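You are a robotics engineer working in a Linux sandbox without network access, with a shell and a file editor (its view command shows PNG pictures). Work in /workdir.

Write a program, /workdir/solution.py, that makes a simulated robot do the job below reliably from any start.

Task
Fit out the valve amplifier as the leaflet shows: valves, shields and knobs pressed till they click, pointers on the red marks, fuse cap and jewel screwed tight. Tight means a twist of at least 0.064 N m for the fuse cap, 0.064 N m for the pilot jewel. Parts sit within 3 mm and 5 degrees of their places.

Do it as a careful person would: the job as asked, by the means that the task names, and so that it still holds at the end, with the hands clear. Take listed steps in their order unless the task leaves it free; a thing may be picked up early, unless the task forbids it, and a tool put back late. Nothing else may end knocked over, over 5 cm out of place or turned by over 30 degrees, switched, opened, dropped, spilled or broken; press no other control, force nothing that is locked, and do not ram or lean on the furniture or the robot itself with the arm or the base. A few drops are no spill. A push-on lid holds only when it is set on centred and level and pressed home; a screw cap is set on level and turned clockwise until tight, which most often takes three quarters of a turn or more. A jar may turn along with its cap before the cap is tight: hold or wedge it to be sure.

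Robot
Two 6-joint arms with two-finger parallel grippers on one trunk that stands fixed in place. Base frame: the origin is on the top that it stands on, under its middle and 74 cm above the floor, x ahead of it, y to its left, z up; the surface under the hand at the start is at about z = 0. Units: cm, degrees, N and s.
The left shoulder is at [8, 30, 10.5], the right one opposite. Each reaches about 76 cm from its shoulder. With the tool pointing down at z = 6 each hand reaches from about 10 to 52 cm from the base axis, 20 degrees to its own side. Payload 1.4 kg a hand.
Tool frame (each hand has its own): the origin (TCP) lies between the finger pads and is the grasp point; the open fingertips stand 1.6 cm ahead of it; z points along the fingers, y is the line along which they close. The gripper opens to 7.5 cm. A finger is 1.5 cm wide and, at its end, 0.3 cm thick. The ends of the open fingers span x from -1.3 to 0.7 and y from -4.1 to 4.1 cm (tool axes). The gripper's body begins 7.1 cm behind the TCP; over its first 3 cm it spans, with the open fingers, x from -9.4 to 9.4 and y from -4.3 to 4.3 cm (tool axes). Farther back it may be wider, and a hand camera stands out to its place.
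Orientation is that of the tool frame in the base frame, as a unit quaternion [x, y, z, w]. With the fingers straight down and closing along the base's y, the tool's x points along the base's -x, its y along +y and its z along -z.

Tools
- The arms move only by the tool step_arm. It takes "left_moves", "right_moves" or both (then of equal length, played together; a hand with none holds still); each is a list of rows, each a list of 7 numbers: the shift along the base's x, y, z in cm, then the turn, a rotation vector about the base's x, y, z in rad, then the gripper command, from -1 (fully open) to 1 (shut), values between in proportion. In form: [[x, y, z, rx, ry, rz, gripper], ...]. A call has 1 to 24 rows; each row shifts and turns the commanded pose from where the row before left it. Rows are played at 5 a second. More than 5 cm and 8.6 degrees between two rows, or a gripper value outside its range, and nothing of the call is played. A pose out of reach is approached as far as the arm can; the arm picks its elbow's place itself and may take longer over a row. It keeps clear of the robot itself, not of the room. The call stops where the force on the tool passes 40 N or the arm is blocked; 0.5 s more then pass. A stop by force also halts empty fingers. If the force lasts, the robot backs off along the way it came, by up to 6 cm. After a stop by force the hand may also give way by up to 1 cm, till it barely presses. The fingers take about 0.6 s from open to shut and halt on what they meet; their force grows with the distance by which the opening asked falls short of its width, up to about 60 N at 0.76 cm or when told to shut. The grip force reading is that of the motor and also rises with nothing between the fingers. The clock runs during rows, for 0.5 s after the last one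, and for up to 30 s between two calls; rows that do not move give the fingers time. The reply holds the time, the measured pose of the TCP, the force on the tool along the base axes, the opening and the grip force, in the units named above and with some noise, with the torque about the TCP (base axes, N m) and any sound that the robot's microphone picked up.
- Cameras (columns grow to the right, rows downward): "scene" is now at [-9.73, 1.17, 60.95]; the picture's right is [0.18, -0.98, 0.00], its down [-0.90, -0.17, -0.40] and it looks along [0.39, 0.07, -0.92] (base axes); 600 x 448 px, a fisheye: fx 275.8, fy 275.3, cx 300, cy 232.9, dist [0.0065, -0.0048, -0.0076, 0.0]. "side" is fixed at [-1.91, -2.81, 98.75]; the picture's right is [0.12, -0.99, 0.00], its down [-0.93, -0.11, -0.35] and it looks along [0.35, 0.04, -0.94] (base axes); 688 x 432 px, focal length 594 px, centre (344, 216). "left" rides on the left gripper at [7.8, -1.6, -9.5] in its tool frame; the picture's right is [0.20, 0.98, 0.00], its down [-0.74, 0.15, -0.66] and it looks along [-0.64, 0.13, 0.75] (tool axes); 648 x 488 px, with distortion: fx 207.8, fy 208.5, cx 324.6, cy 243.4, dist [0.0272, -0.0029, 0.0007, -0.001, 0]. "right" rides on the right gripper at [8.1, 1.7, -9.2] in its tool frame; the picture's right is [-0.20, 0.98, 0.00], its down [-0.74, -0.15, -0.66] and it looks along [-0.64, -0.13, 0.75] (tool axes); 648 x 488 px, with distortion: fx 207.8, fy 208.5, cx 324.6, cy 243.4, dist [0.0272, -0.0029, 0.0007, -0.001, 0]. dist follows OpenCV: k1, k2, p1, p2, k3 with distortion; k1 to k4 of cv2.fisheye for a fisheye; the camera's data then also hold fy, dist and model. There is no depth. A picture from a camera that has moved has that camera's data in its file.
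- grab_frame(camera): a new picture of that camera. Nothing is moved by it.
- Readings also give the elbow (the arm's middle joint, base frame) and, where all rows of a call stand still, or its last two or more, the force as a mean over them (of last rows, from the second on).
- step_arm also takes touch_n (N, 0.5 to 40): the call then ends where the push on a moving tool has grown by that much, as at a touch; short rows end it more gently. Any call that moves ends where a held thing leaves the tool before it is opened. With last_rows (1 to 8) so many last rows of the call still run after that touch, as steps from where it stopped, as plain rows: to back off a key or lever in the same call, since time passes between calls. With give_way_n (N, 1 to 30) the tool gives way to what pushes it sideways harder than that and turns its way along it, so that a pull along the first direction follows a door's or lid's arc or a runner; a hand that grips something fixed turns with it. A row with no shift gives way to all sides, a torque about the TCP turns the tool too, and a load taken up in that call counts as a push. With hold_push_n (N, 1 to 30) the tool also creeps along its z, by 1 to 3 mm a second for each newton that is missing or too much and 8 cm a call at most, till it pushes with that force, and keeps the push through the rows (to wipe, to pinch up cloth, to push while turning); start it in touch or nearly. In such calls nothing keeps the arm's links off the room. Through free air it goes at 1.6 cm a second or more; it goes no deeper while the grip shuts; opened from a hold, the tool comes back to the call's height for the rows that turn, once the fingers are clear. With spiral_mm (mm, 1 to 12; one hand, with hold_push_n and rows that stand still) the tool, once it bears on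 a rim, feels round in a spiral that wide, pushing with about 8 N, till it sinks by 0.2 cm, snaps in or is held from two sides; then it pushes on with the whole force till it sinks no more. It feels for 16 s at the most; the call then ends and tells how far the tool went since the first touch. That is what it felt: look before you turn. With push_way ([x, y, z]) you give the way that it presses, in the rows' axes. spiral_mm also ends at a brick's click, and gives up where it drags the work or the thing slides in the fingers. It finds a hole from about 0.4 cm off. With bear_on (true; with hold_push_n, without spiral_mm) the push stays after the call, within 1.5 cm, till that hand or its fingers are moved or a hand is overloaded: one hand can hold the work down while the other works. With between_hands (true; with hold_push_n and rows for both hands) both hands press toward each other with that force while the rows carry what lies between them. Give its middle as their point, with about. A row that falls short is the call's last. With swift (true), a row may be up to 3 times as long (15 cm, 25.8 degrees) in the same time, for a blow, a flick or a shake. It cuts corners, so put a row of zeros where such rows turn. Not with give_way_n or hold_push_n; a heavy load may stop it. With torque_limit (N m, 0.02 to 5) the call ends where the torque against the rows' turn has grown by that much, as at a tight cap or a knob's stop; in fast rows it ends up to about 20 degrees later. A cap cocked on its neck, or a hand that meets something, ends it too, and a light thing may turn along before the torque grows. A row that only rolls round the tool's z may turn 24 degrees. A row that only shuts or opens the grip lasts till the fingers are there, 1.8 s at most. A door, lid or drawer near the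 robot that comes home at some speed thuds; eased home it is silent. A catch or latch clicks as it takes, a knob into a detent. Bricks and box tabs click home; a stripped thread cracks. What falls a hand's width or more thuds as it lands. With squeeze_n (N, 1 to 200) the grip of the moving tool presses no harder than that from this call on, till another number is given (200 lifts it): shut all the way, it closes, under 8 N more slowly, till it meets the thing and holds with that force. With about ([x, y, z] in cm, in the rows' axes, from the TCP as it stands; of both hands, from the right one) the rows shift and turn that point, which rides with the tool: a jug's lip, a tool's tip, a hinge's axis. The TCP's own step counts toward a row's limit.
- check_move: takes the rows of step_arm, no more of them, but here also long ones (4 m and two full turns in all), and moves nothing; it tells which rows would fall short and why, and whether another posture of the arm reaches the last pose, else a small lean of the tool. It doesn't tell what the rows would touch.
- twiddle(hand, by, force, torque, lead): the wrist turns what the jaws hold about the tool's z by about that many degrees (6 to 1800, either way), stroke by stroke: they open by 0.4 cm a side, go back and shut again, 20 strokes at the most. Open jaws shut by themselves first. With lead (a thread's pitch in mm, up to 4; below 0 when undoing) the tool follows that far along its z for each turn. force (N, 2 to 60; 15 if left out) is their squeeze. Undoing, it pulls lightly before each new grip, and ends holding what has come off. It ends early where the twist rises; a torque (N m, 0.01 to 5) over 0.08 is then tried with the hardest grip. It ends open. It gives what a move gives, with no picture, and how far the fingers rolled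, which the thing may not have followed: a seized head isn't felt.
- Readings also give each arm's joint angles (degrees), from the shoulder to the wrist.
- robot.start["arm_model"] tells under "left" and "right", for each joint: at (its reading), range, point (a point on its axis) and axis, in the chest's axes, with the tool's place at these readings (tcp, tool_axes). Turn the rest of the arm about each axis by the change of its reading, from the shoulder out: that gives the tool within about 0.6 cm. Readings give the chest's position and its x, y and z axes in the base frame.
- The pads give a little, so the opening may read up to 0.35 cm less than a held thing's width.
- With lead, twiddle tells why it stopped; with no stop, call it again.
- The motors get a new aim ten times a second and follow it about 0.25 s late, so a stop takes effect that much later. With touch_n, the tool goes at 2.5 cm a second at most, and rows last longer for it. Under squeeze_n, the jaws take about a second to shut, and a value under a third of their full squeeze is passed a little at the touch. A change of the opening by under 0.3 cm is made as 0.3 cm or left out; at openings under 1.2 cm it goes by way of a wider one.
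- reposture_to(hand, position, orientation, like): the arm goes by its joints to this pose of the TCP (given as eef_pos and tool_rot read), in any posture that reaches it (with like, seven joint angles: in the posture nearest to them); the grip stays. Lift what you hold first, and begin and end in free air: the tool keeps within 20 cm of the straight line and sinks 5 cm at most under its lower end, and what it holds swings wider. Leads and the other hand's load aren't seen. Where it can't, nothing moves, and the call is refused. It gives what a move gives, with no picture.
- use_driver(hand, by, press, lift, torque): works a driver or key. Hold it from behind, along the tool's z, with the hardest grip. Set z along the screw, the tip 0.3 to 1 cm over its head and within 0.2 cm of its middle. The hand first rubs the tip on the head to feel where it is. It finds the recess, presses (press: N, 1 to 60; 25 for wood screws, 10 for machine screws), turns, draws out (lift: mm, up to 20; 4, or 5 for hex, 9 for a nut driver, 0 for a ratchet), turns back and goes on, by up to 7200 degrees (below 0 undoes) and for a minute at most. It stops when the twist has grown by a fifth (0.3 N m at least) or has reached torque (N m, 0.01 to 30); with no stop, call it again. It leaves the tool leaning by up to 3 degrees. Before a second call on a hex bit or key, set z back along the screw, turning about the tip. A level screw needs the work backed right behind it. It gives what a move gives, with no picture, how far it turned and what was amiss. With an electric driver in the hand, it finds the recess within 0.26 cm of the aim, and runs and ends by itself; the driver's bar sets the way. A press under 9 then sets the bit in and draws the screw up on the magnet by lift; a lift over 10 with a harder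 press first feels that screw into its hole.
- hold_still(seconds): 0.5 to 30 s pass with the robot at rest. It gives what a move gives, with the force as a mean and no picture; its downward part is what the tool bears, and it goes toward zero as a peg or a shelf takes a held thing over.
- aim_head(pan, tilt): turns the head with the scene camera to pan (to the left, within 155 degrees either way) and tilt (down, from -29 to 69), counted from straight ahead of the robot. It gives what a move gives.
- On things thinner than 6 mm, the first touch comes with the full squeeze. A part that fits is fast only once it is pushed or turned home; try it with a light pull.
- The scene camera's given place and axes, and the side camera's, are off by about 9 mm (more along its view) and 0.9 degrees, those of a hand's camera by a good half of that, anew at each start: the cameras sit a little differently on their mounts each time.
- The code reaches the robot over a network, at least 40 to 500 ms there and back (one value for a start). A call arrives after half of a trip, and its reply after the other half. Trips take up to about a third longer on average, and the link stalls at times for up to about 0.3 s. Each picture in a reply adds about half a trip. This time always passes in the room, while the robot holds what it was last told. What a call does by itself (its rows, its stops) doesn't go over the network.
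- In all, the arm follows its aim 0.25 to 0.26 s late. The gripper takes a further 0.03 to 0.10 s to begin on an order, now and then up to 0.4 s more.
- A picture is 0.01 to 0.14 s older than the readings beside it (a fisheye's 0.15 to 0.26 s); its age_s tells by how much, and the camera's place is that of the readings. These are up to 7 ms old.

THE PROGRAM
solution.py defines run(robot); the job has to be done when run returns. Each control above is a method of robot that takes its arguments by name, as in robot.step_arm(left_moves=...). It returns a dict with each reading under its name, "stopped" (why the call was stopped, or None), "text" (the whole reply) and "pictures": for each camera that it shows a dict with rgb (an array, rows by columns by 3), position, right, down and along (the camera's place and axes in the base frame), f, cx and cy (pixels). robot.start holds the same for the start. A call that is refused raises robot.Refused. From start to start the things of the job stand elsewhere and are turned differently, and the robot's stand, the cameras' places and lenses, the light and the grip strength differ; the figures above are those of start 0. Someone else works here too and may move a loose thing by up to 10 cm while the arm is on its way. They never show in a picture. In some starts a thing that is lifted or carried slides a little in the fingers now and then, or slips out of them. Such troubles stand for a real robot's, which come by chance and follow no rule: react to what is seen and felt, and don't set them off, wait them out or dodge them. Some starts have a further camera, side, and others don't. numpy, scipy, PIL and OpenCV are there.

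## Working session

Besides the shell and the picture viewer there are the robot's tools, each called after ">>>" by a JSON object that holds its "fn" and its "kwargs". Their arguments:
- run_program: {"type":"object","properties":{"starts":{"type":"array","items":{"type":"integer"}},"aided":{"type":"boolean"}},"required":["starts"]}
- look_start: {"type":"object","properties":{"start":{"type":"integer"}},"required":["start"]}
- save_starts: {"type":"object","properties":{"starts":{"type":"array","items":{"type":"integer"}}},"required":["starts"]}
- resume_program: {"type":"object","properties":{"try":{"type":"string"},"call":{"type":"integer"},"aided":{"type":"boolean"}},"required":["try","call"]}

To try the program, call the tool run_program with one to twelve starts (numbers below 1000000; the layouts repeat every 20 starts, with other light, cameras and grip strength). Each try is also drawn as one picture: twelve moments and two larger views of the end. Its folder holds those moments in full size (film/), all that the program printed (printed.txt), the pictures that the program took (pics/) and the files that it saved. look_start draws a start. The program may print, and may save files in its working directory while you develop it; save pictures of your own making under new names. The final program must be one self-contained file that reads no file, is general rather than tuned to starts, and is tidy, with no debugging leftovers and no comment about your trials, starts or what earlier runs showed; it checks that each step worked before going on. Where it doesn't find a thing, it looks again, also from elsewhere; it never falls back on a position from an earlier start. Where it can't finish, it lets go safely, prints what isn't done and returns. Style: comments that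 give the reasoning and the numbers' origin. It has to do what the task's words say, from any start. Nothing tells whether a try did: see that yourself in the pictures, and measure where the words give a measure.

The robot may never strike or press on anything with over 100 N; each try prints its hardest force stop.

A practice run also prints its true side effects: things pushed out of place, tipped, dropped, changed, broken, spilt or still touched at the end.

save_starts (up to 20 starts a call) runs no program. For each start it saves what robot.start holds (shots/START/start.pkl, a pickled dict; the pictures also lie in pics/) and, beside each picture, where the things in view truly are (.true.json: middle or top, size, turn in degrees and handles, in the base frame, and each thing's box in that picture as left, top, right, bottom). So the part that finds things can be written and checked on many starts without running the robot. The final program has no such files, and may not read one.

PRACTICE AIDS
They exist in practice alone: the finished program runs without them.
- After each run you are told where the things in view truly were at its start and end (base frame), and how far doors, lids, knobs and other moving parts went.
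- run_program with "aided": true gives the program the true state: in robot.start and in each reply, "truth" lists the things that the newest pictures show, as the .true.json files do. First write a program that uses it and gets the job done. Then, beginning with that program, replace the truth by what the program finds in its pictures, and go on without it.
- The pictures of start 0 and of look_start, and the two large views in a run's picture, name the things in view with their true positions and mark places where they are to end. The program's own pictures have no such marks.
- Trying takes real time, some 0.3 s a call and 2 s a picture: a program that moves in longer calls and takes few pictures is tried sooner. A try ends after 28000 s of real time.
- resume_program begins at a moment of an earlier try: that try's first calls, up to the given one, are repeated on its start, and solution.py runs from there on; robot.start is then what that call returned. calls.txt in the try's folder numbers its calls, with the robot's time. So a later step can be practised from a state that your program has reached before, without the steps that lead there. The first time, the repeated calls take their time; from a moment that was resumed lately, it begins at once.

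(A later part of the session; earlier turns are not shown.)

```bash
cd /workdir; sed -n 520,930p solution.py
```

```text
                if score > best:
                    best, guesses = score, [self.state + self.cover @ flat[rows].T @ pull]
        return guesses


# ---------------------------------------------------------------------------------------------
# The parts, and finding them by their edges
# ---------------------------------------------------------------------------------------------

HALF_TURN = pose(np.zeros(3), yaw(180))
DARK, ANY, LIGHT = 1, 0, -1  # the shade inside an edge, which runs anticlockwise round that inside


def sides(shade, low, high):
    """Both outlines of a round piece from (radius, z) to (radius, z), as rows of an edge table.

    A row holds a point, the edge's direction there and its shade; x is toward the camera. From
    about eight radii away the outline lies 83 degrees round from the front.
    """
    low, high = np.array(low), np.array(high)
    count = max(3, round(np.linalg.norm(high - low) / 0.4))
    rows = []
    for share in (np.arange(count) + 0.5) / count:
        (radius, z), (outward, upward) = low + share * (high - low), unit(high - low)
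        for way in (1, -1):
            out = yaw(83 * way)[:, 0]
            rows.append([*(radius * out + z * UP), *(way * (outward * out + upward * UP)), shade])
    return rows


def arc(shade, radius, z, first=-70, last=70):
    """A piece of a ring, in degrees from the front."""
    count = max(6, round(np.radians(last - first) * radius / 0.3))
    turns = [yaw(angle) for angle in np.linspace(first, last, count)]
    return [[*(radius * axes[:, 0] + z * UP), *axes[:, 1], shade] for axes in turns]


def strip(shade, z, *corners, pitch=0.22):
    """Straight level edges from corner to corner; these turn with the part, not with the camera."""
    rows = []
    for first, second in itertools.pairwise(np.array(corners, float)):
        count = max(2, round(np.linalg.norm(second - first) / pitch))
        for share in (np.arange(count) + 0.5) / count:
            rows.append([*(first + share * (second - first)), z, *unit(second - first), 0, shade])
    return rows


def facing(frames, view):
    """The cosine of the angle from each frame's x to the camera."""
    return (unit(view.frame[:3, 3] - frames[..., :3, 3]) * frames[..., :3, 0]).sum(-1)


class Shape:
    """The edges that a part shows, in its own frame: z up its axis from its lowest point."""

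    def __init__(self, rings, dome=None, strips=(), lie=None):
        self.rings, self.strips = np.reshape(rings, (-1, 7)), np.reshape(strips, (-1, 7))
        self.dome = dome  # (shade, radius, height, z of its widest ring)
        self.lie = lie  # for a part on its side: its own frame in an upright one under its middle
        self.size = len(self.rings) + len(self.strips) + 12 * bool(dome)

    def edges(self, eyes):
        """Points, directions and shades as seen from each of the eyes (in the part's frame)."""
        table = np.repeat(self.rings[None], len(eyes), 0)
        distance = np.hypot(eyes[:, :1], eyes[:, 1:2])
        if self.dome:  # its outline is half an ellipse that leans back the higher the eye is
            shade, radius, height, z = self.dome
            rise = np.arctan2((eyes[:, 2:] - z) / height, distance / radius)
            back, up = -radius * np.sin(rise), height * np.cos(rise)
            angles = np.linspace(0.15, 2.99, 12)
            sin, cos = np.sin(angles), np.cos(angles)
            rows = np.broadcast_arrays(back * sin, radius * cos, z + up * sin,
                                       back * cos, -radius * sin, up * cos, shade)
            table = np.concatenate([table, np.stack(rows, -1)], 1)
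        cos, sin = eyes[:, :1] / distance, eyes[:, 1:2] / distance
        for x, y in ((0, 1), (3, 4)):
            table[..., x], table[..., y] = (cos * table[..., x] - sin * table[..., y],
                                            sin * table[..., x] + cos * table[..., y])
        table = np.concatenate([table, np.repeat(self.strips[None], len(eyes), 0)], 1)
        return table[..., :3], table[..., 3:6], table[0, :, 6]

    def outline(self, view, frames, hide):
        """The edges of the part at several poses: points, pixels, outward normals, shades, and
        whether each is in sight; hide(points, view) tells which aren't."""
        if self.lie is not None:  # the end toward the eye counts as its top
            ahead = facing(frames, view)[:, None, None] > 0
            frames = frames @ np.where(ahead, self.lie, HALF_TURN @ self.lie)
        back = frames[:, :3, :3].transpose(0, 2, 1)
        eyes = ((view.frame[:3, 3] - frames[:, None, :3, 3]) @ frames[:, :3, :3])[:, 0]
        points, ways, shades = self.edges(eyes)
        points = points @ back + frames[:, None, :3, 3]
        pixels = view.pixels(points)
        along = unit(view.pixels(points + 0.01 * ways @ back) - pixels)
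        shown = view.inside(pixels, 4) & ~hide(points, view)
        return points, pixels, along[..., ::-1] * [-1, 1], shades, shown

    def evidence(self, view, frames, hide, blur):
        """For each pose: how many edge points the picture bears out, and how many it shows."""
        sums = []
        for first in range(0, len(frames), 2000):  # in lots, to spare the memory
            _, pixels, normals, shades, shown = self.outline(view, frames[first:first + 2000], hide)
            field = view.sample(pixels, view.edge_field(blur), cv2.INTER_LINEAR)
            sums.append([(edge_agreement(field, normals, shades) * shown).sum(1), shown.sum(1)])
        return np.hstack(sums)

    def score(self, views, frames, hide, blur=0.7):
        """How well the pictures' edges agree with each pose: 0 on average, near 1 at best.

        A pose that shows under 40 % of its edges can't get full marks from those few.
        """
        agreed, shown = sum(self.evidence(view, frames, hide, blur) for view in views)
        return agreed / np.maximum(shown, 0.4 * self.size * len(views))

    def fit(self, views, frame, cover, hide):
        """The pose near `frame` that puts the edges on the pictures' edges, finer than a pixel.

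        `cover` is the covariance of the step (see nudged) from `frame` to the true pose.
        """
        expected = frame
        for width in (1.6, 1.2, 0.9, 0.7, 0.7):
            normal = np.linalg.inv(cover)
            pull = normal @ step_between(frame, expected)
            for view in views:
                points, pixels, normals, shades, shown = self.outline(view, frame[None], hide)
                points, pixels, normals = points[0], pixels[0], normals[0]
                miss, weight = nearest_edges(view, pixels, normals, shades, width)
                weight *= shown[0] / 0.7 ** 2  # neighbours share errors: good to 0.7 pixels only
                own = carry(inverse(frame), points)
                moved = [carry(nudged(frame, step), own) for step in 1e-4 * np.eye(6)]
                slope = ((view.pixels(moved) - pixels) * normals).sum(-1).T / 1e-4
                normal = normal + slope.T @ (weight[:, None] * slope)
                pull = pull + slope.T @ (weight * miss)
            frame = nudged(frame, np.linalg.solve(normal, pull))
        return frame


def nearest_edges(view, pixels, normals, shades, width):
    """How many pixels along each normal the likeliest edge lies, and a weight from 0 to 1 for it.

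    Edges farther off than `width` pixels count for little.
    """
    offsets = np.arange(-12, 13) / 4
    across = pixels[:, None] + offsets[:, None] * normals[:, None]
    along = normals[:, None, ::-1] * [-1, 1]
    profile = np.mean([view.sample(across + aside * along) for aside in (-1, 0, 1)], 0)
    rise, signs = profile[:, 4:] - profile[:, :-4], shades[:, None, None]
    strength = np.linalg.norm(np.where(signs, np.maximum(rise * signs, 0), rise), axis=-1)
    middle, offsets = strength[:, 1:-1], offsets[3:-3]
    peaks = (middle >= strength[:, :-2]) & (middle > strength[:, 2:])
    miss = offsets[(peaks * np.sqrt(middle) * np.exp(-0.5 * (offsets / width) ** 2)).argmax(1)]
    field = view.sample((pixels + miss[:, None] * normals)[None], view.edge_field(0.7))[0]
    weight = np.clip(edge_agreement(field, normals, shades), 0, 1) * peaks.any(1)
    return miss, weight / (1 + (miss / width) ** 2) ** 2


def edge_agreement(field, normals, shades):
    """Up to 1 where the picture has the edge with the right shade, down to -1 for one across it."""
    across = (field * normals).sum(-1)
    fitting = np.where(across * shades >= 0, across ** 2, 0)
    return fitting - ((field ** 2).sum(-1) - across ** 2)


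def finger_flare(z):
    """The tool's x at a finger's edge away from the camera; the other edge is at x = 0.75."""
    return np.interp(-z, [-1.6, 0, 2, 5.3], [-0.6, -2.1, -4.2, -9.4])


def behind_fingers(points, eye, tool, width):
    """Which points a finger hides from the eye, with 1.5 mm to spare."""
    points, eye = carry(inverse(tool), points), carry(inverse(tool), eye)
    hidden = np.zeros(points.shape[:-1], bool)
    for y in (width / 2 + np.array([0.15, 0.5])) * [[1], [-1]]:
        for face in y:
            share = (face - points[..., 1]) / (eye[1] - points[..., 1] + 1e-9)
            x, _, z = np.moveaxis(points + share[..., None] * (eye - points), -1, 0)
            on_finger = (z < 1.75) & (x < 0.9) & (x > finger_flare(z) - 0.15)
            hidden |= on_finger & (share > 0) & (share < 1)
    return hidden


def hide_nothing(points, view):
    return np.zeros(points.shape[:-1], bool)


def heading_of(frame):
    return np.degrees(np.arctan2(frame[1, 0], frame[0, 0]))


def standing(place, z, heading):
    """An upright pose at the x and y of a place."""
    return pose([place[0], place[1], z], yaw(heading))


def upright(points, degrees=0):
    """Upright poses at an array of points."""
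    frames = np.tile(pose(np.zeros(3), yaw(degrees)), (points.size // 3, 1, 1))
    frames[:, :3, 3] = points.reshape(-1, 3)
    return frames


def octal_shape(base, length):
    """A big valve: dark base, light mica disc, glass, and the dark mirror under its top."""
    return Shape(
        sides(DARK, (1.57, 1.2), (1.64, base)) + arc(DARK, 1.55, 1.12) + arc(ANY, 1.34, base + 0.62)
        + sides(ANY, (1.5, base + 0.5), (1.5, length - 1.3)) + arc(ANY, 1.32, length - 1.46),
        dome=(ANY, 1.38, 0.8, length - 1.15))


@dataclasses.dataclass(eq=False)
class Kind:
    """A kind of part. Heights count from its foot, or for the foot itself from the panel."""

    name: str
    shape: Shape
    radius: float
    length: float
    width: float    # the jaws' opening when they hold it
    squeeze: float  # N: hard where the pads have to pass on a push, light on the thin fuse
    tips: float     # how high the fingertips end on it: clear of the rack and of the seat
    ahead: float    # how far ahead of the TCP the pads take it
    rim: float      # the foot's height where it first meets its seat,
    entered: float  # below which it has gone in,
    home: float     # and where it ends
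    racked: bool = False       # it can't stand by itself, and waits in a rack
    ground: float = MAT_Z      # its foot's height where it waits
    hole: tuple = ()           # the edge of its hole in the rack, where its own edges are too few
    twists: tuple = ()         # the headings, from its own, at which it can be taken; any if none
    becomes: object = None     # the kind that it is once it has been set down
    least_score: float = 0.42  # of a find; a plain outline fits stray edges better and needs more

    def __post_init__(self):
        shape, self.becomes = self.shape, self.becomes or self
        self.at_rest = Shape([*shape.rings, *self.hole], shape.dome, shape.strips, shape.lie)

    def grip(self, tilt, twist=0):
        """The tool's pose on the part; the hand heads `twist` degrees off the part's x."""
        axes = pointing(tilt, twist)
        over_tips = -axes[2, 2] * (1.6 - self.ahead) + 0.6 * abs(axes[2, 0])  # to the lower corner
        return pose(UP * (self.tips + over_tips) - axes[:, 2] * self.ahead, axes)

    def foot(self):
        """The frame that it is set down by, in the one that it is found by."""
        return self.shape.lie if self is FALLEN else np.eye(4)

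    def opening(self):
        """Of the jaws round it: 8 mm to spare on each side, less where there is little room."""
        return round(self.width + (0.9 if self is KNOB else 1.2 if self.twists else 1.7), 1)

    def hull(self):
        ring = [self.radius * yaw(angle)[:, 0] for angle in range(0, 360, 60)]
        return np.vstack([ring + UP * z for z in np.linspace(0, self.length, 4)])


RECTIFIER = Kind(
    "rectifier valve", octal_shape(3.5, 7.8), radius=1.65, length=7.8, width=3.0, squeeze=45,
    tips=3.75, ahead=0, rim=1.2, entered=1.18, home=0.08, racked=True, ground=-4.82)
POWER = Kind(
    "power valve", octal_shape(3.0, 9.2), radius=1.65, length=9.2, width=3.0, squeeze=45,
    tips=3.6, ahead=0, rim=1.2, entered=1.18, home=0.08, racked=True, ground=-4.82)
PREAMP = Kind(
    "preamp valve",
    Shape(sides(ANY, (1.05, 1.0), (1.05, 4.4))  # the glass, and the dark works inside it
          + sides(DARK, (0.57, 1.5), (0.57, 3.1)) + sides(DARK, (0.89, 3.7), (0.89, 4.1))
          + arc(DARK, 0.55, 1.4, -50, 50) + arc(ANY, 0.88, 3.82) + arc(ANY, 0.86, 1.24),
          dome=(ANY, 0.93, 0.7, 4.15)),
    radius=1.05, length=5.3, width=2.0, squeeze=45,
    tips=2.2, ahead=0.2, rim=0.8, entered=0.9, home=0.13, racked=True)
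SHIELD = Kind(
    "valve shield",
    Shape(sides(ANY, (1.51, 0.1), (1.51, 5.6)) + arc(ANY, 1.5, 0) + arc(ANY, 1.4, 5.84, 105, 255)
          + arc(ANY, 1.42, 5.85) + arc(DARK, 0.48, 5.85, 0, 320)),  # its top has a small hole
    radius=1.5, length=5.85, width=2.9, squeeze=45,
    tips=2.8, ahead=0, rim=5.3, entered=1.0, home=0, least_score=0.5)
FUSE = Kind(
    "fuse",
    Shape(sides(ANY, (0.3, 0.1), (0.3, 2.5)) + sides(DARK, (0.3, 2.5), (0.3, 3.1))
          + arc(ANY, 0.28, 0) + arc(ANY, 0.28, 3.19, 105, 255) + arc(ANY, 0.28, 3.19)),
    radius=0.3, length=3.2, width=0.55, squeeze=15,
    tips=2.15, ahead=1.1, rim=1.7, entered=0.5, home=0, racked=True,
    hole=arc(DARK, 0.42, 1.72, -110, 110))
CAP = Kind(
    "fuse cap",
    Shape(sides(DARK, (1.04, 0.05), (1.04, 2.5)) + arc(DARK, 1.03, 0)
          + arc(DARK, 0.95, 2.68, 105, 255) + arc(ANY, 0.9, 2.68)),
    radius=1.05, length=2.7, width=2.0, squeeze=20,
    tips=1.1, ahead=0.8, rim=3.2, entered=1.4, home=0.93)
JEWEL = Kind(
    "pilot jewel",
    Shape(arc(DARK, 1.02, 1.16, -85, 85) + arc(ANY, 1.03, -0.04)
          + sides(ANY, (1.05, 0.1), (1.05, 1.1)), dome=(DARK, 0.81, 0.83, 1.12)),
    radius=1.05, length=1.9, width=2.0, squeeze=20,
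    tips=0.35, ahead=1.1, rim=1.4, entered=0.72, home=0.33)
# A knob is held by its bar, whose flat sides turn the pointer into line with the jaws.
KNOB = Kind(
    "pointer knob",
    Shape(sides(DARK, (1.12, 0.05), (1.12, 1.1)) + arc(DARK, 1.12, 0),
          strips=strip(LIGHT, 2.15, (0.35, -0.09), (1.7, -0.09))  # the white line, then the bar
          + strip(LIGHT, 2.15, (1.7, 0.09), (0.35, 0.09))
          + strip(ANY, 2.15, (1.5, 0.12), (0.6, 0.47), (-1.28, 0.47),
                  (-1.28, -0.47), (0.6, -0.47), (1.5, -0.12))),
    radius=1.15, length=2.2, width=0.9, squeeze=55,
    tips=1.4, ahead=1.2, rim=1.33, entered=1.15, home=0.28, twists=(0,), least_score=0.5)

# Grips that serve only to set a part down better. The jaws can hold a knob's skirt up to 33 degrees
# off its bar before they touch that. A fallen shield is stood up by a grip along its axis; where
# there is no room for that, it is first moved as it lies, held by its side or by its ends.
LYING = pose([-SHIELD.length / 2, 0, SHIELD.radius], turn([0, np.pi / 2, 0]))
SKIRT = dataclasses.replace(KNOB, width=2.2, squeeze=30, tips=0.35, twists=(-28, 28), becomes=KNOB)
FALLEN = dataclasses.replace(
    SHIELD, radius=3, length=3, tips=0.4, ahead=0.8, twists=(0, 180), becomes=SHIELD,
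    shape=Shape(sides(ANY, (1.51, 0.1), (1.51, 5.6)) + 2 * arc(ANY, 1.5, 0)
                + arc(ANY, 1.47, 5.83, 0, 345), lie=LYING))
BY_SIDE = dataclasses.replace(FALLEN, tips=0.7, becomes=FALLEN)
BY_ENDS = dataclasses.replace(BY_SIDE, width=5.75, twists=(-90, 90))
# A fallen shield's ends: the small hole in its top, and the dark mouth with its lit rim.
CLOSED_END = Shape(arc(DARK, 0.48, 5.85, 0, 330), lie=LYING)
OPEN_END = Shape(arc(DARK, 1.3, 5.85, 40, 320) + arc(LIGHT, 1.53, 5.85, 95, 265), lie=LYING)

# From the head: the light panel, the transformers' feet on it, and the foot of the dark front.
CHASSIS = Shape([], strips=(
    strip(LIGHT, 0, (2, 16), (-8.5, 16), (-8.5, -16), (2, -16), pitch=1)
    + strip(LIGHT, 0, (8.5, -8.5), (8.5, 8.5), pitch=1)
    + strip(DARK, 0, (2.3, 14.8), (2.3, 9.2), pitch=1)
    + strip(DARK, 0, (2.3, -9.2), (2.3, -14.8), pitch=1)
    + strip(DARK, MAT_Z, (-8.5, 16), (-8.5, -16), pitch=1.5)))


@dataclasses.dataclass(eq=False)
class Part:
    kind: Kind
    frame: np.ndarray  # of its foot, where it was last seen standing
    score: float = 1.0  # how surely it was seen

    def serves_as(self, kind):
        return self.kind.becomes is kind.becomes


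def redness(views, point):
    """From 0 on grey to 1 on a deep red, in the view where the point is the reddest."""
    colours = np.array([view.sample(view.pixels(point)[None, None])[0, 0] for view in views])
    return np.clip(3 * (colours[:, 0] - 2 * colours[:, 1]) / (colours[:, 0] + 20), 0, 1).max()


def top_end_ahead(views, frame, hide):
    """Whether a fallen shield's closed end is toward the frame's x; views that face an end tell."""
    votes, near = 0, frame @ upright(level_grid((-0.4, 0.4), (-0.4, 0.4), 0, 10))
    for view in views:
        closed, hollow = (end.score([view], near, hide).max() for end in (CLOSED_END, OPEN_END))
        cosine = facing(frame, view)
        lead = closed - hollow - 0.1  # the smaller ring is the likelier to fit by chance
        votes += lead * np.sign(cosine) * max(abs(cosine) - 0.25, 0)
    return votes > 0


def score_map(views, kind, grid, hide):
    """How well a part's round edges fit at each place of a level grid of 2.5 mm.

    Away from the panel's print each view is a few millimetres off, so each may shift the part.
    """
    shape, scores = Shape(kind.at_rest.rings, kind.at_rest.dome, (), kind.shape.lie), -1
    for degrees in range(0, 180, 12) if kind is FALLEN else [0]:
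        frames, agreed, shown = upright(grid, degrees), 0, 0
        for view in views:
            sums = shape.evidence(view, frames, hide, 1.0).reshape(2, *grid.shape[:2])
            agreed, shown = agreed + cv2.dilate(sums[0], np.ones((3, 3))), shown + sums[1]
        scores = np.maximum(scores, agreed / np.maximum(shown, 0.5 * shape.size * len(views)))
    return scores


def find_parts(views, kind, grid, hide):
    """The six likeliest parts of a kind: the score map's peaks, each searched closely."""
    scores, parts = score_map(views, kind, grid, hide), []
    turns = np.arange(0, 360, 8) if kind.twists else [0]
    for _ in range(6):
        x, y, z = peak = grid[np.unravel_index(scores.argmax(), scores.shape)]
        scores[np.linalg.norm(grid - peak, axis=-1) < 1.5] = -1
        near = level_grid((x - 0.5, x + 0.5), (y - 0.5, y + 0.5), z, 8).reshape(-1, 3)
        frames = np.vstack([upright(near, degrees) for degrees in turns])
        sums = np.array([kind.at_rest.evidence(view, frames, hide, 0.7) for view in views])
        sums = sums.reshape(len(views), 2, len(turns), len(near))
        best = sums[:, 0].max(-1).sum(0).argmax()
        agreed, shown = sums[:, 0, best], sums[:, 1, best].mean(-1)
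        place = np.average(near[agreed.argmax(-1)], 0, np.maximum(agreed.max(-1), 0.01))
        score = agreed.max(-1).sum() / max(shown.sum(), 0.5 * kind.at_rest.size * len(views))
        frame = standing(place, z, turns[best])
        if kind is JEWEL:  # its few edges fit many a round thing, but nothing else is so red
            score += 0.4 * redness(views, place + UP * 1.5) - 0.2
        if kind is FALLEN and not top_end_ahead(views, frame, hide):
            frame = frame @ HALF_TURN
        parts.append(Part(kind, frame, score))
    return parts


# ---------------------------------------------------------------------------------------------
# Moving a hand
# ---------------------------------------------------------------------------------------------

WIDE_OPEN = 7.5
MAST = np.array([[0, 0, z, 3.5] for z in range(0, 50, 4)])  # balls (x, y, z, radius), base frame
# The same in the tool frame, round the palm, its far side, the camera, the fingers and their tips.
HAND_BALLS = [(0, 0, -8.5, 6.5), (-6, 0, -7.5, 5.5), (8, 0, -10, 3.5),
              (-1.5, 0, -3, 5), (0, 0, 0, 4)]
STIFFNESS = np.array([80, 80, 80, 10, 10, 10.0])  # N m/rad: force reading against joint lag


@functools.cache
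def hand_points(width):
    """Points on the fingers, the palm and the camera, in the tool frame."""
    points = []
    for z in (1.6, 0.8, 0, -1, -2, -3, -4.3, -5.3, -7):
        thick = np.interp(-z, [-1.6, 0, 7], [0.3, 0.45, 2.0])
```

```bash
cd /workdir; sed -n 930,1300p solution.py
```

```text
        thick = np.interp(-z, [-1.6, 0, 7], [0.3, 0.45, 2.0])
        for x in np.linspace(0.75, finger_flare(z), 3 + int(-finger_flare(z) / 1.3)):
            points += [[x, side * (width / 2 + out), z] for side in (-1, 1) for out in (0, thick)]
    palm = itertools.product((-9.4, -6, -3, 0, 3.5), (-4.3, -2, 0, 2, 4.3), (-7.1, -11))
    camera = [[x, y, z] for x, z in ((7.8, -8.3), (6, -10), (10, -10.5)) for y in (-3.2, 0, 3.2)]
    return np.array([*points, *palm, *camera])


class Obstacles:
    """What a hand must keep clear of, in the chassis frame: fixed blocks and upright posts."""

    # (middle x, middle y, half length, half width, top): the body, the two transformers, the
    # leaflet with the shelves behind, and the mat.
    BLOCKS = np.array([[0, 0, 8.5, 16, 0], [5.3, 12, 3.1, 2.9, 5.2], [5.3, -12, 3.1, 2.9, 5.2],
                       [26, 0, 10, 60, 8], [0, 0, 60, 60, MAT_Z]])

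    def __init__(self):
        self.posts = {}  # (x, y, radius, top) of each loose part and each seat

    def table(self, skip):
        return np.reshape([post for key, post in self.posts.items() if key not in skip], (-1, 4))

    def gap(self, points, skip=()):
        """The least distance from the points to anything; below 0 where one is inside."""
        level, blocks, posts = points[:, None, :2], self.BLOCKS, self.table(skip)
        aside = np.hstack([(np.abs(level - blocks[:, :2]) - blocks[:, 2:4]).max(-1),
                           np.linalg.norm(level - posts[:, :2], axis=-1) - posts[:, 2]])
        above = points[:, 2:] - np.r_[blocks[:, 4], posts[:, 3]]
        inside = np.minimum(np.maximum(aside, above), 0)
        return (np.hypot(np.maximum(aside, 0), np.maximum(above, 0)) + inside).min()

    def hide(self, points, eye, skip=()):
        """Which points a post or a transformer hides from the eye."""
        hidden = np.zeros(points.shape[:-1], bool)
        ray = eye - points
        run = np.linalg.norm(ray[..., :2], axis=-1)
        for x, y, radius, top in [*self.table(skip), *self.BLOCKS[1:3, [0, 1, 2, 4]]]:
            to_post = [x, y] - points[..., :2]
            along = (to_post * ray[..., :2]).sum(-1) / run
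            half_chord = radius ** 2 - (to_post ** 2).sum(-1) + along ** 2
            entry = np.maximum(along - np.sqrt(np.abs(half_chord)), 0)
            height = points[..., 2] + ray[..., 2] * entry / run
            hidden |= (half_chord > 0) & (along > 0) & (height < top)
        return hidden


class Hand:
    """One arm with its gripper and its camera.

    Goals are true poses of the tool in the chassis frame; `command` and `read` are in the base
    frame, as the motors count.
    """

    def __init__(self, robot, side, calibration, obstacles):
        self.robot, self.side = robot, side
        self.calibration, self.obstacles = calibration, obstacles
        self.sign = 1 if side == "left" else -1
        self.arm = calibration.arms[side]
        self.other = None  # the other hand
        self.stopped = None  # why the last call was stopped
        self.opening = WIDE_OPEN
        self.part, self.held = None, None  # what the jaws hold, and its pose in the tool frame
        self.grasped, self.belief = None, None  # that pose at the grasp, and a score for each slip
        self.lead = np.zeros(6)  # degrees by which the joints are sent past their goal
        self.keep_off = 6.5  # cm from its own foot's axis; nearer, the robot holds the hand back
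        self.clicks = 0  # how many have been heard in this hand's calls
        self.note(robot.start)
        self.command = self.read

    def note(self, reply):
        """Takes over a reply's readings. The pose is finer than the joint angles' 0.1 degrees."""
        self.read = read_pose(reply, self.side)
        self.angles = [float(angle) for angle in reply[self.side + "_joint angles"]]
        coarse = np.array(self.angles)[Arm.JOINTS]
        fine = self.arm.solve(self.read, coarse)
        self.joints = coarse if fine is None else fine
        self.width = reply[self.side + "_gripper_width"]

    def call(self, control, **arguments):
        """Calls one of the robot's controls and listens for a click."""
        try:
            reply = control(**arguments)
        except self.robot.Refused as refusal:
            raise Failed(f"the robot refused a call: {refusal}") from None
        self.clicks += bool(re.search("heard:.*(snap|click)", reply["text"]))
        return reply

    def step(self, rows, **options):
        reply = self.call(self.robot.step_arm, **{self.side + "_moves": rows}, **options)
        self.note(reply)
        self.other.note(reply)
        fell_short = "out of reach" if "out of reach" in reply["text"] else None
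        self.stopped = reply["stopped"] or fell_short

    def relax(self):
        """Commands the pose that the tool has.

        After a stop or a search the robot has changed the command by an unknown amount, and only
        reposture_to takes an absolute one.
        """
        self.command = self.read
        place, quaternion = self.read[:3, 3], Rotation.from_matrix(self.read[:3, :3]).as_quat()
        self.note(self.call(self.robot.reposture_to, hand=self.side, position=place.tolist(),
                            orientation=quaternion.tolist(), like=self.angles))

    def holds(self, kind):
        """Whether the shut jaws stand at such a part's width; the pads give by up to 3.5 mm."""
        return abs(self.width - kind.width) < 0.35

    def has_lost_part(self):
        """The jaws go on squeezing, so they shut once a part has slipped out."""
        return self.part is not None and self.width < 0.5 * self.part.kind.width

    def true(self):
        """Where the tool truly is."""
        return self.calibration.tool(self.side, self.read, self.joints)

    def joints_for(self, goal):
        """The joint readings at which the tool truly is at the goal, or None."""
        read, joints = self.calibration.chassis() @ goal, self.joints
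        for _ in range(3):
            joints = self.arm.solve(read, joints)
            if joints is None:
                return None
            read = read @ inverse(self.calibration.tool(self.side, read, joints)) @ goal
        return self.arm.solve(read, joints)

    def outward(self, place):
        """The heading from the arm's foot to a place."""
        way = place - carry(inverse(self.calibration.chassis()), self.arm.foot)
        return np.degrees(np.arctan2(way[1], way[0]))

    def need_joints(self, goal):
        joints = self.joints_for(goal)
        if self.arm.room(joints) < 0:
            raise Failed(f"the {self.side} arm can't reach {goal[:3, 3].round(1)}")
        return joints

    def leaned(self, goal):
        """The goal, tilted about the jaws' line as far as the wrist needs that high up."""
        for lean in np.radians(range(0, 33, 4)):
            leaned = goal @ pose(np.zeros(3), turn([0, -lean, 0]))
            if self.arm.room(self.joints_for(leaned)) > 1.5:
                return leaned
        return goal

    def look(self):
        """A new picture from this hand's camera, placed in the chassis frame."""
        picture = self.call(self.robot.grab_frame, camera=self.side)["pictures"][self.side]
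        view = self.calibration.place(View(picture), self.side, self.joints)
        self.read = view.given @ inverse(self.calibration.seats[self.side])
        view.fingers = [(hand.true(), hand.width) for hand in (self, self.other)]
        return view

    def jaws(self):
        """The gripper command for the wanted opening."""
        return float(np.clip(1 - 2 * self.opening / WIDE_OPEN, -1, 1))

    def play(self, poses, **options):
        """Commands the poses one a row. True if all were played as asked.

        The robot takes 24 rows a call, of 5 cm and 0.15 rad at most; longer ones are split.
        """
        rows = []
        for before, after in itertools.pairwise([self.command, *poses]):
            step = step_between(before, after)
            count = int(max(np.linalg.norm(step[:3]) / 4.5, np.linalg.norm(step[3:]) / 0.14)) + 1
            rows += [[*map(float, step / count), self.jaws()]] * count
        for first in range(0, len(rows), 24):
            chunk = rows[first:first + 24]
            self.step(chunk, **options)
            for row in chunk:
                self.command = nudged(self.command, np.array(row[:6]))
            if self.stopped:
                self.relax()
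            if self.has_lost_part():
                raise Failed(f"the {self.part.kind.name} slipped out of the fingers")
            if self.stopped:
                return False
        return True

    def play_joints(self, path, **options):
        low, high = self.arm.low + 0.3, self.arm.high - 0.3
        poses = [self.arm.forward(np.clip(joints + self.lead, low, high)) for joints in path]
        return self.play(poses, **options)

    def move(self, path):
        """Goes along a path of joint angles on which nothing should stop it."""
        if not self.play_joints(path):
            self.keep_off += 0.5 * (self.stopped == "out of reach")  # it came too near its own foot
            raise Failed(f"the {self.side} arm was stopped: {self.stopped}")

    def grip(self, opening, squeeze=None):
        """Opens or shuts the jaws; three still rows give them their 0.6 s."""
        self.opening = opening
        self.play([self.command] * 3, **({} if squeeze is None else {"squeeze_n": squeeze}))

    def slide(self, goal, pace=0.6):
        """A straight move at `pace` cm a row."""
        start = self.arm.forward(self.arm.solve(self.command, self.joints) - self.lead)
        step = step_between(start, self.arm.forward(self.need_joints(goal)))
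        count = int(max(np.linalg.norm(step[:3]), 20 * np.linalg.norm(step[3:])) / pace) + 1
        path = [self.joints]
        for share in np.linspace(0, 1, count + 1)[1:]:
            joints = self.arm.solve(nudged(start, step * share), path[-1])
            path.append(path[-1] if joints is None else joints)
        self.move(path[1:] + path[-1:])

    def arrive(self, path, within, tries):
        """Goes along a path of joint angles in free air till it stops `within` cm of its end.

        Friction holds each joint about half a degree (3 mm at the tool) behind its command, and
        it sticks on small corrections. So the whole way is gone again, led by what was missing.
        """
        tip = self.arm.forward(path[-1]) @ (np.eye(4) if self.held is None else self.held)
        for tries_left in reversed(range(tries)):
            self.move(path)
            lag = path[-1] - self.joints
            miss = self.arm.jacobian(path[-1], tip[:3, 3])[:3] @ np.radians(lag)
            if np.linalg.norm(miss * [1, 1, 0.5]) < within or not tries_left:
                return
            self.lead = np.clip(self.lead + 0.8 * lag, -2.5, 2.5)

    def settle(self, goal, within, tries=3):
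        """Comes to rest at the goal, ready to go on down.

        Each joint backs off by over twice its friction and comes in the way that it will go on;
        a joint that the way down hardly moves always comes in from the same side.
        """
        wanted = self.need_joints(goal)
        slope = self.arm.jacobian(wanted, self.arm.forward(wanted)[:3, 3])
        way = np.degrees(np.linalg.solve(slope, np.r_[-1.2 * UP, 0, 0, 0]))
        back = np.where(way < -0.2, -1, 1) * np.maximum(np.abs(way), 1.8)
        self.arrive(wanted - np.outer([1, 1, 0.7, 0.4, 0.15, 0, 0], back), within, tries)

    def press(self, goal, forces):
        """Keeps the tool at the goal while the held part is pressed down, one force (N) a row.

        The wrist is eight times softer than the arm, so a command straight below would fold it
        and push sideways; each joint is led by just the torque that it has to bear.
        """
        joints = self.need_joints(goal)
        tip = (self.arm.forward(joints) @ self.held)[:3, 3]
        per_newton = np.degrees(self.arm.jacobian(joints, tip)[:3].T @ -UP / 100 / STIFFNESS)
        return self.play_joints(joints + np.outer(forces, per_newton))

    def feel_in(self):
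        """Lets the robot feel round in a spiral of 3 mm, where the held part bears on a rim."""
        self.step([[0.0] * 6 + [self.jaws()]], hold_push_n=4, spiral_mm=3, push_way=[0, 0, -1])
        self.relax()

    def outline(self, joints):
        """Balls (x, y, z, radius) round the forearm, the wrist with its motor, and the hand."""
        tool, points, axes = self.arm.chain(joints)
        motor = points[4] + (points[4] - points[5]) @ axes[4] * axes[4] / 2
        arm = [[*point, 4.8] for point in np.linspace(points[2], points[3], 6)]
        hand = [[*carry(tool, ball[:3]), ball[3]] for ball in HAND_BALLS]
        return np.array([*arm, [*motor, 5.8], [*points[5], 5], *hand])

    def apart(self, joints, others=None):
        """The gap to the head's mast and to the other arm, as it is or at the joints `others`."""
        others = self.other.joints if others is None else others
        mine, theirs = self.outline(joints), np.vstack([MAST, self.other.outline(others)])
        distances = np.linalg.norm(mine[:, None, :3] - theirs[:, :3], axis=-1)
        return (distances - mine[:, 3:] - theirs[:, 3]).min()

    def gap(self, points, skip=()):
        """The least distance from points of this hand to the obstacles and to its own foot."""
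        from_foot = carry(self.calibration.chassis(), points) - self.arm.foot * [1, 1, 0]
        from_foot[:, 2] = np.maximum(from_foot[:, 2] - 10.5, 0)  # up to the shoulder
        own = np.linalg.norm(from_foot, axis=1).min() - self.keep_off
        return min(own, self.obstacles.gap(points, skip))

    def clearance(self, joints):
        """The gap round the hand and its load on a journey; the racks' top counts as the floor."""
        tool = self.calibration.tool(self.side, self.arm.forward(joints), joints)
        points = carry(tool, hand_points(round(max(self.width, self.opening), 1)))
        if self.part:
            points = np.vstack([points, carry(tool @ self.held, self.part.kind.becomes.hull())])
        return min(self.gap(points), points[:, 2].min() - RACK_Z)

    def path_through(self, stations):
        """Rows of joint angles through the stations, about 1.8 cm or 6 degrees apart."""
        path = []
        for first, second in itertools.pairwise(stations):
            step = step_between(self.arm.forward(first), self.arm.forward(second))
            count = int(max(np.linalg.norm(step[:3]) / 1.8, np.abs(second - first).max() / 6)) + 1
            path += list(np.linspace(first, second, count + 1)[1:]) + [second]
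        return path

    def lifted(self, joints, height, back):
        """Joints for the tool higher up and nearer; it leans forward as far as the wrist needs."""
        tool = self.arm.forward(joints)
        out = (tool[:3, 3] - self.arm.foot) * [1, 1, 0]
        outward = unit(out)
        back = min(back, np.linalg.norm(out) - 22)  # any nearer, the camera meets the shoulder
        for lean in np.radians([0, 8, 16, 24, 32, 45]):
            step = np.r_[UP * height - outward * back, np.cross(outward, UP) * lean]
            found = self.arm.solve(nudged(tool, step), joints)
            if self.arm.room(found) > 1.5:
                return found
        return None

    def way_to(self, end):
        """The lowest arch to these joints that keeps 1.5 cm clear, or as much as its ends do.

        Failing that, the best one that falls short of it by under 5 mm, or None.
        """
        start = self.joints
        ends = [(self.arm.forward(joints)[:3, 3], self.clearance(joints))
                for joints in (start, end)]
        apart = min(2.0, self.apart(start), self.apart(end))

        def shortfall(joints):
            place = self.arm.forward(joints)[:3, 3]
            wanted = min([1.5] + [0.8 * gap + 0.1 * np.linalg.norm(place - at) for at, gap in ends])
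            return max(wanted - self.clearance(joints), apart - self.apart(joints) - 0.5)

        best, best_path = 0.5, None
        lowest = min(at[2] for at, _ in ends)
        for over, back in [(None, 0), *itertools.product((2, 4, 6, 9, 12, 16, 20), (0, 4, 9))]:
            stations = [start, end]
            if over:
                stations[1:1] = [self.lifted(joints, max(lowest + over - at[2], 1), back)
                                 for joints, (at, _) in zip((start, end), ends)]
            if any(joints is None for joints in stations):
                continue
            path, worst = self.path_through(stations), 0
            for joints in path:
                worst = max(worst, shortfall(joints))
                if worst >= best:
                    break
            if worst < best:
                best, best_path = worst, path
            if best <= 0:
                break
        return best_path

    def travel(self, goal, make_room=True):
        """Goes to the goal through free air; the other hand steps back if it is in the way."""
        end = self.need_joints(goal)
        path = self.way_to(end) if self.apart(end) > 2 or not make_room else None
        if path is None and make_room:
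            self.other.step_back()
            path = self.way_to(end)
        if path is None:
            raise Failed(f"the {self.side} arm has no clear way to {goal[:3, 3].round(1)}")
        self.move(path)

    def aimed(self, place, tilt, heading):
        """A pose for the left hand, mirrored for the right; it tilts and turns to suit the arm."""
        for more in (0, 8, 16, 24, 32):
            axes = pointing(tilt + more, self.sign * heading * (1 - more / 40))
            goal = pose(np.multiply(place, [1, self.sign, 1]), axes)
            if self.arm.room(self.joints_for(goal)) > 3:
                break
        return goal

    def step_back(self):
        """Goes to its own side, 10 cm beside the chassis and well over the tallest loose part."""
        self.travel(self.aimed([-1, 26, 9], 25, 0), make_room=False)


# ---------------------------------------------------------------------------------------------
# The job
# ---------------------------------------------------------------------------------------------

# The seats on the panel, as (x, y).
FUSE_HOLDER, PILOT = (-2.2, 12.2), (-2.2, -12.2)
OCTALS, NOVALS, SHAFTS = ([(x, y) for y in ROWS_Y] for x in (4.8, -0.4, -5.3))
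# The leaflet's steps in their order. The red marks lie toward +x from the shafts.
```

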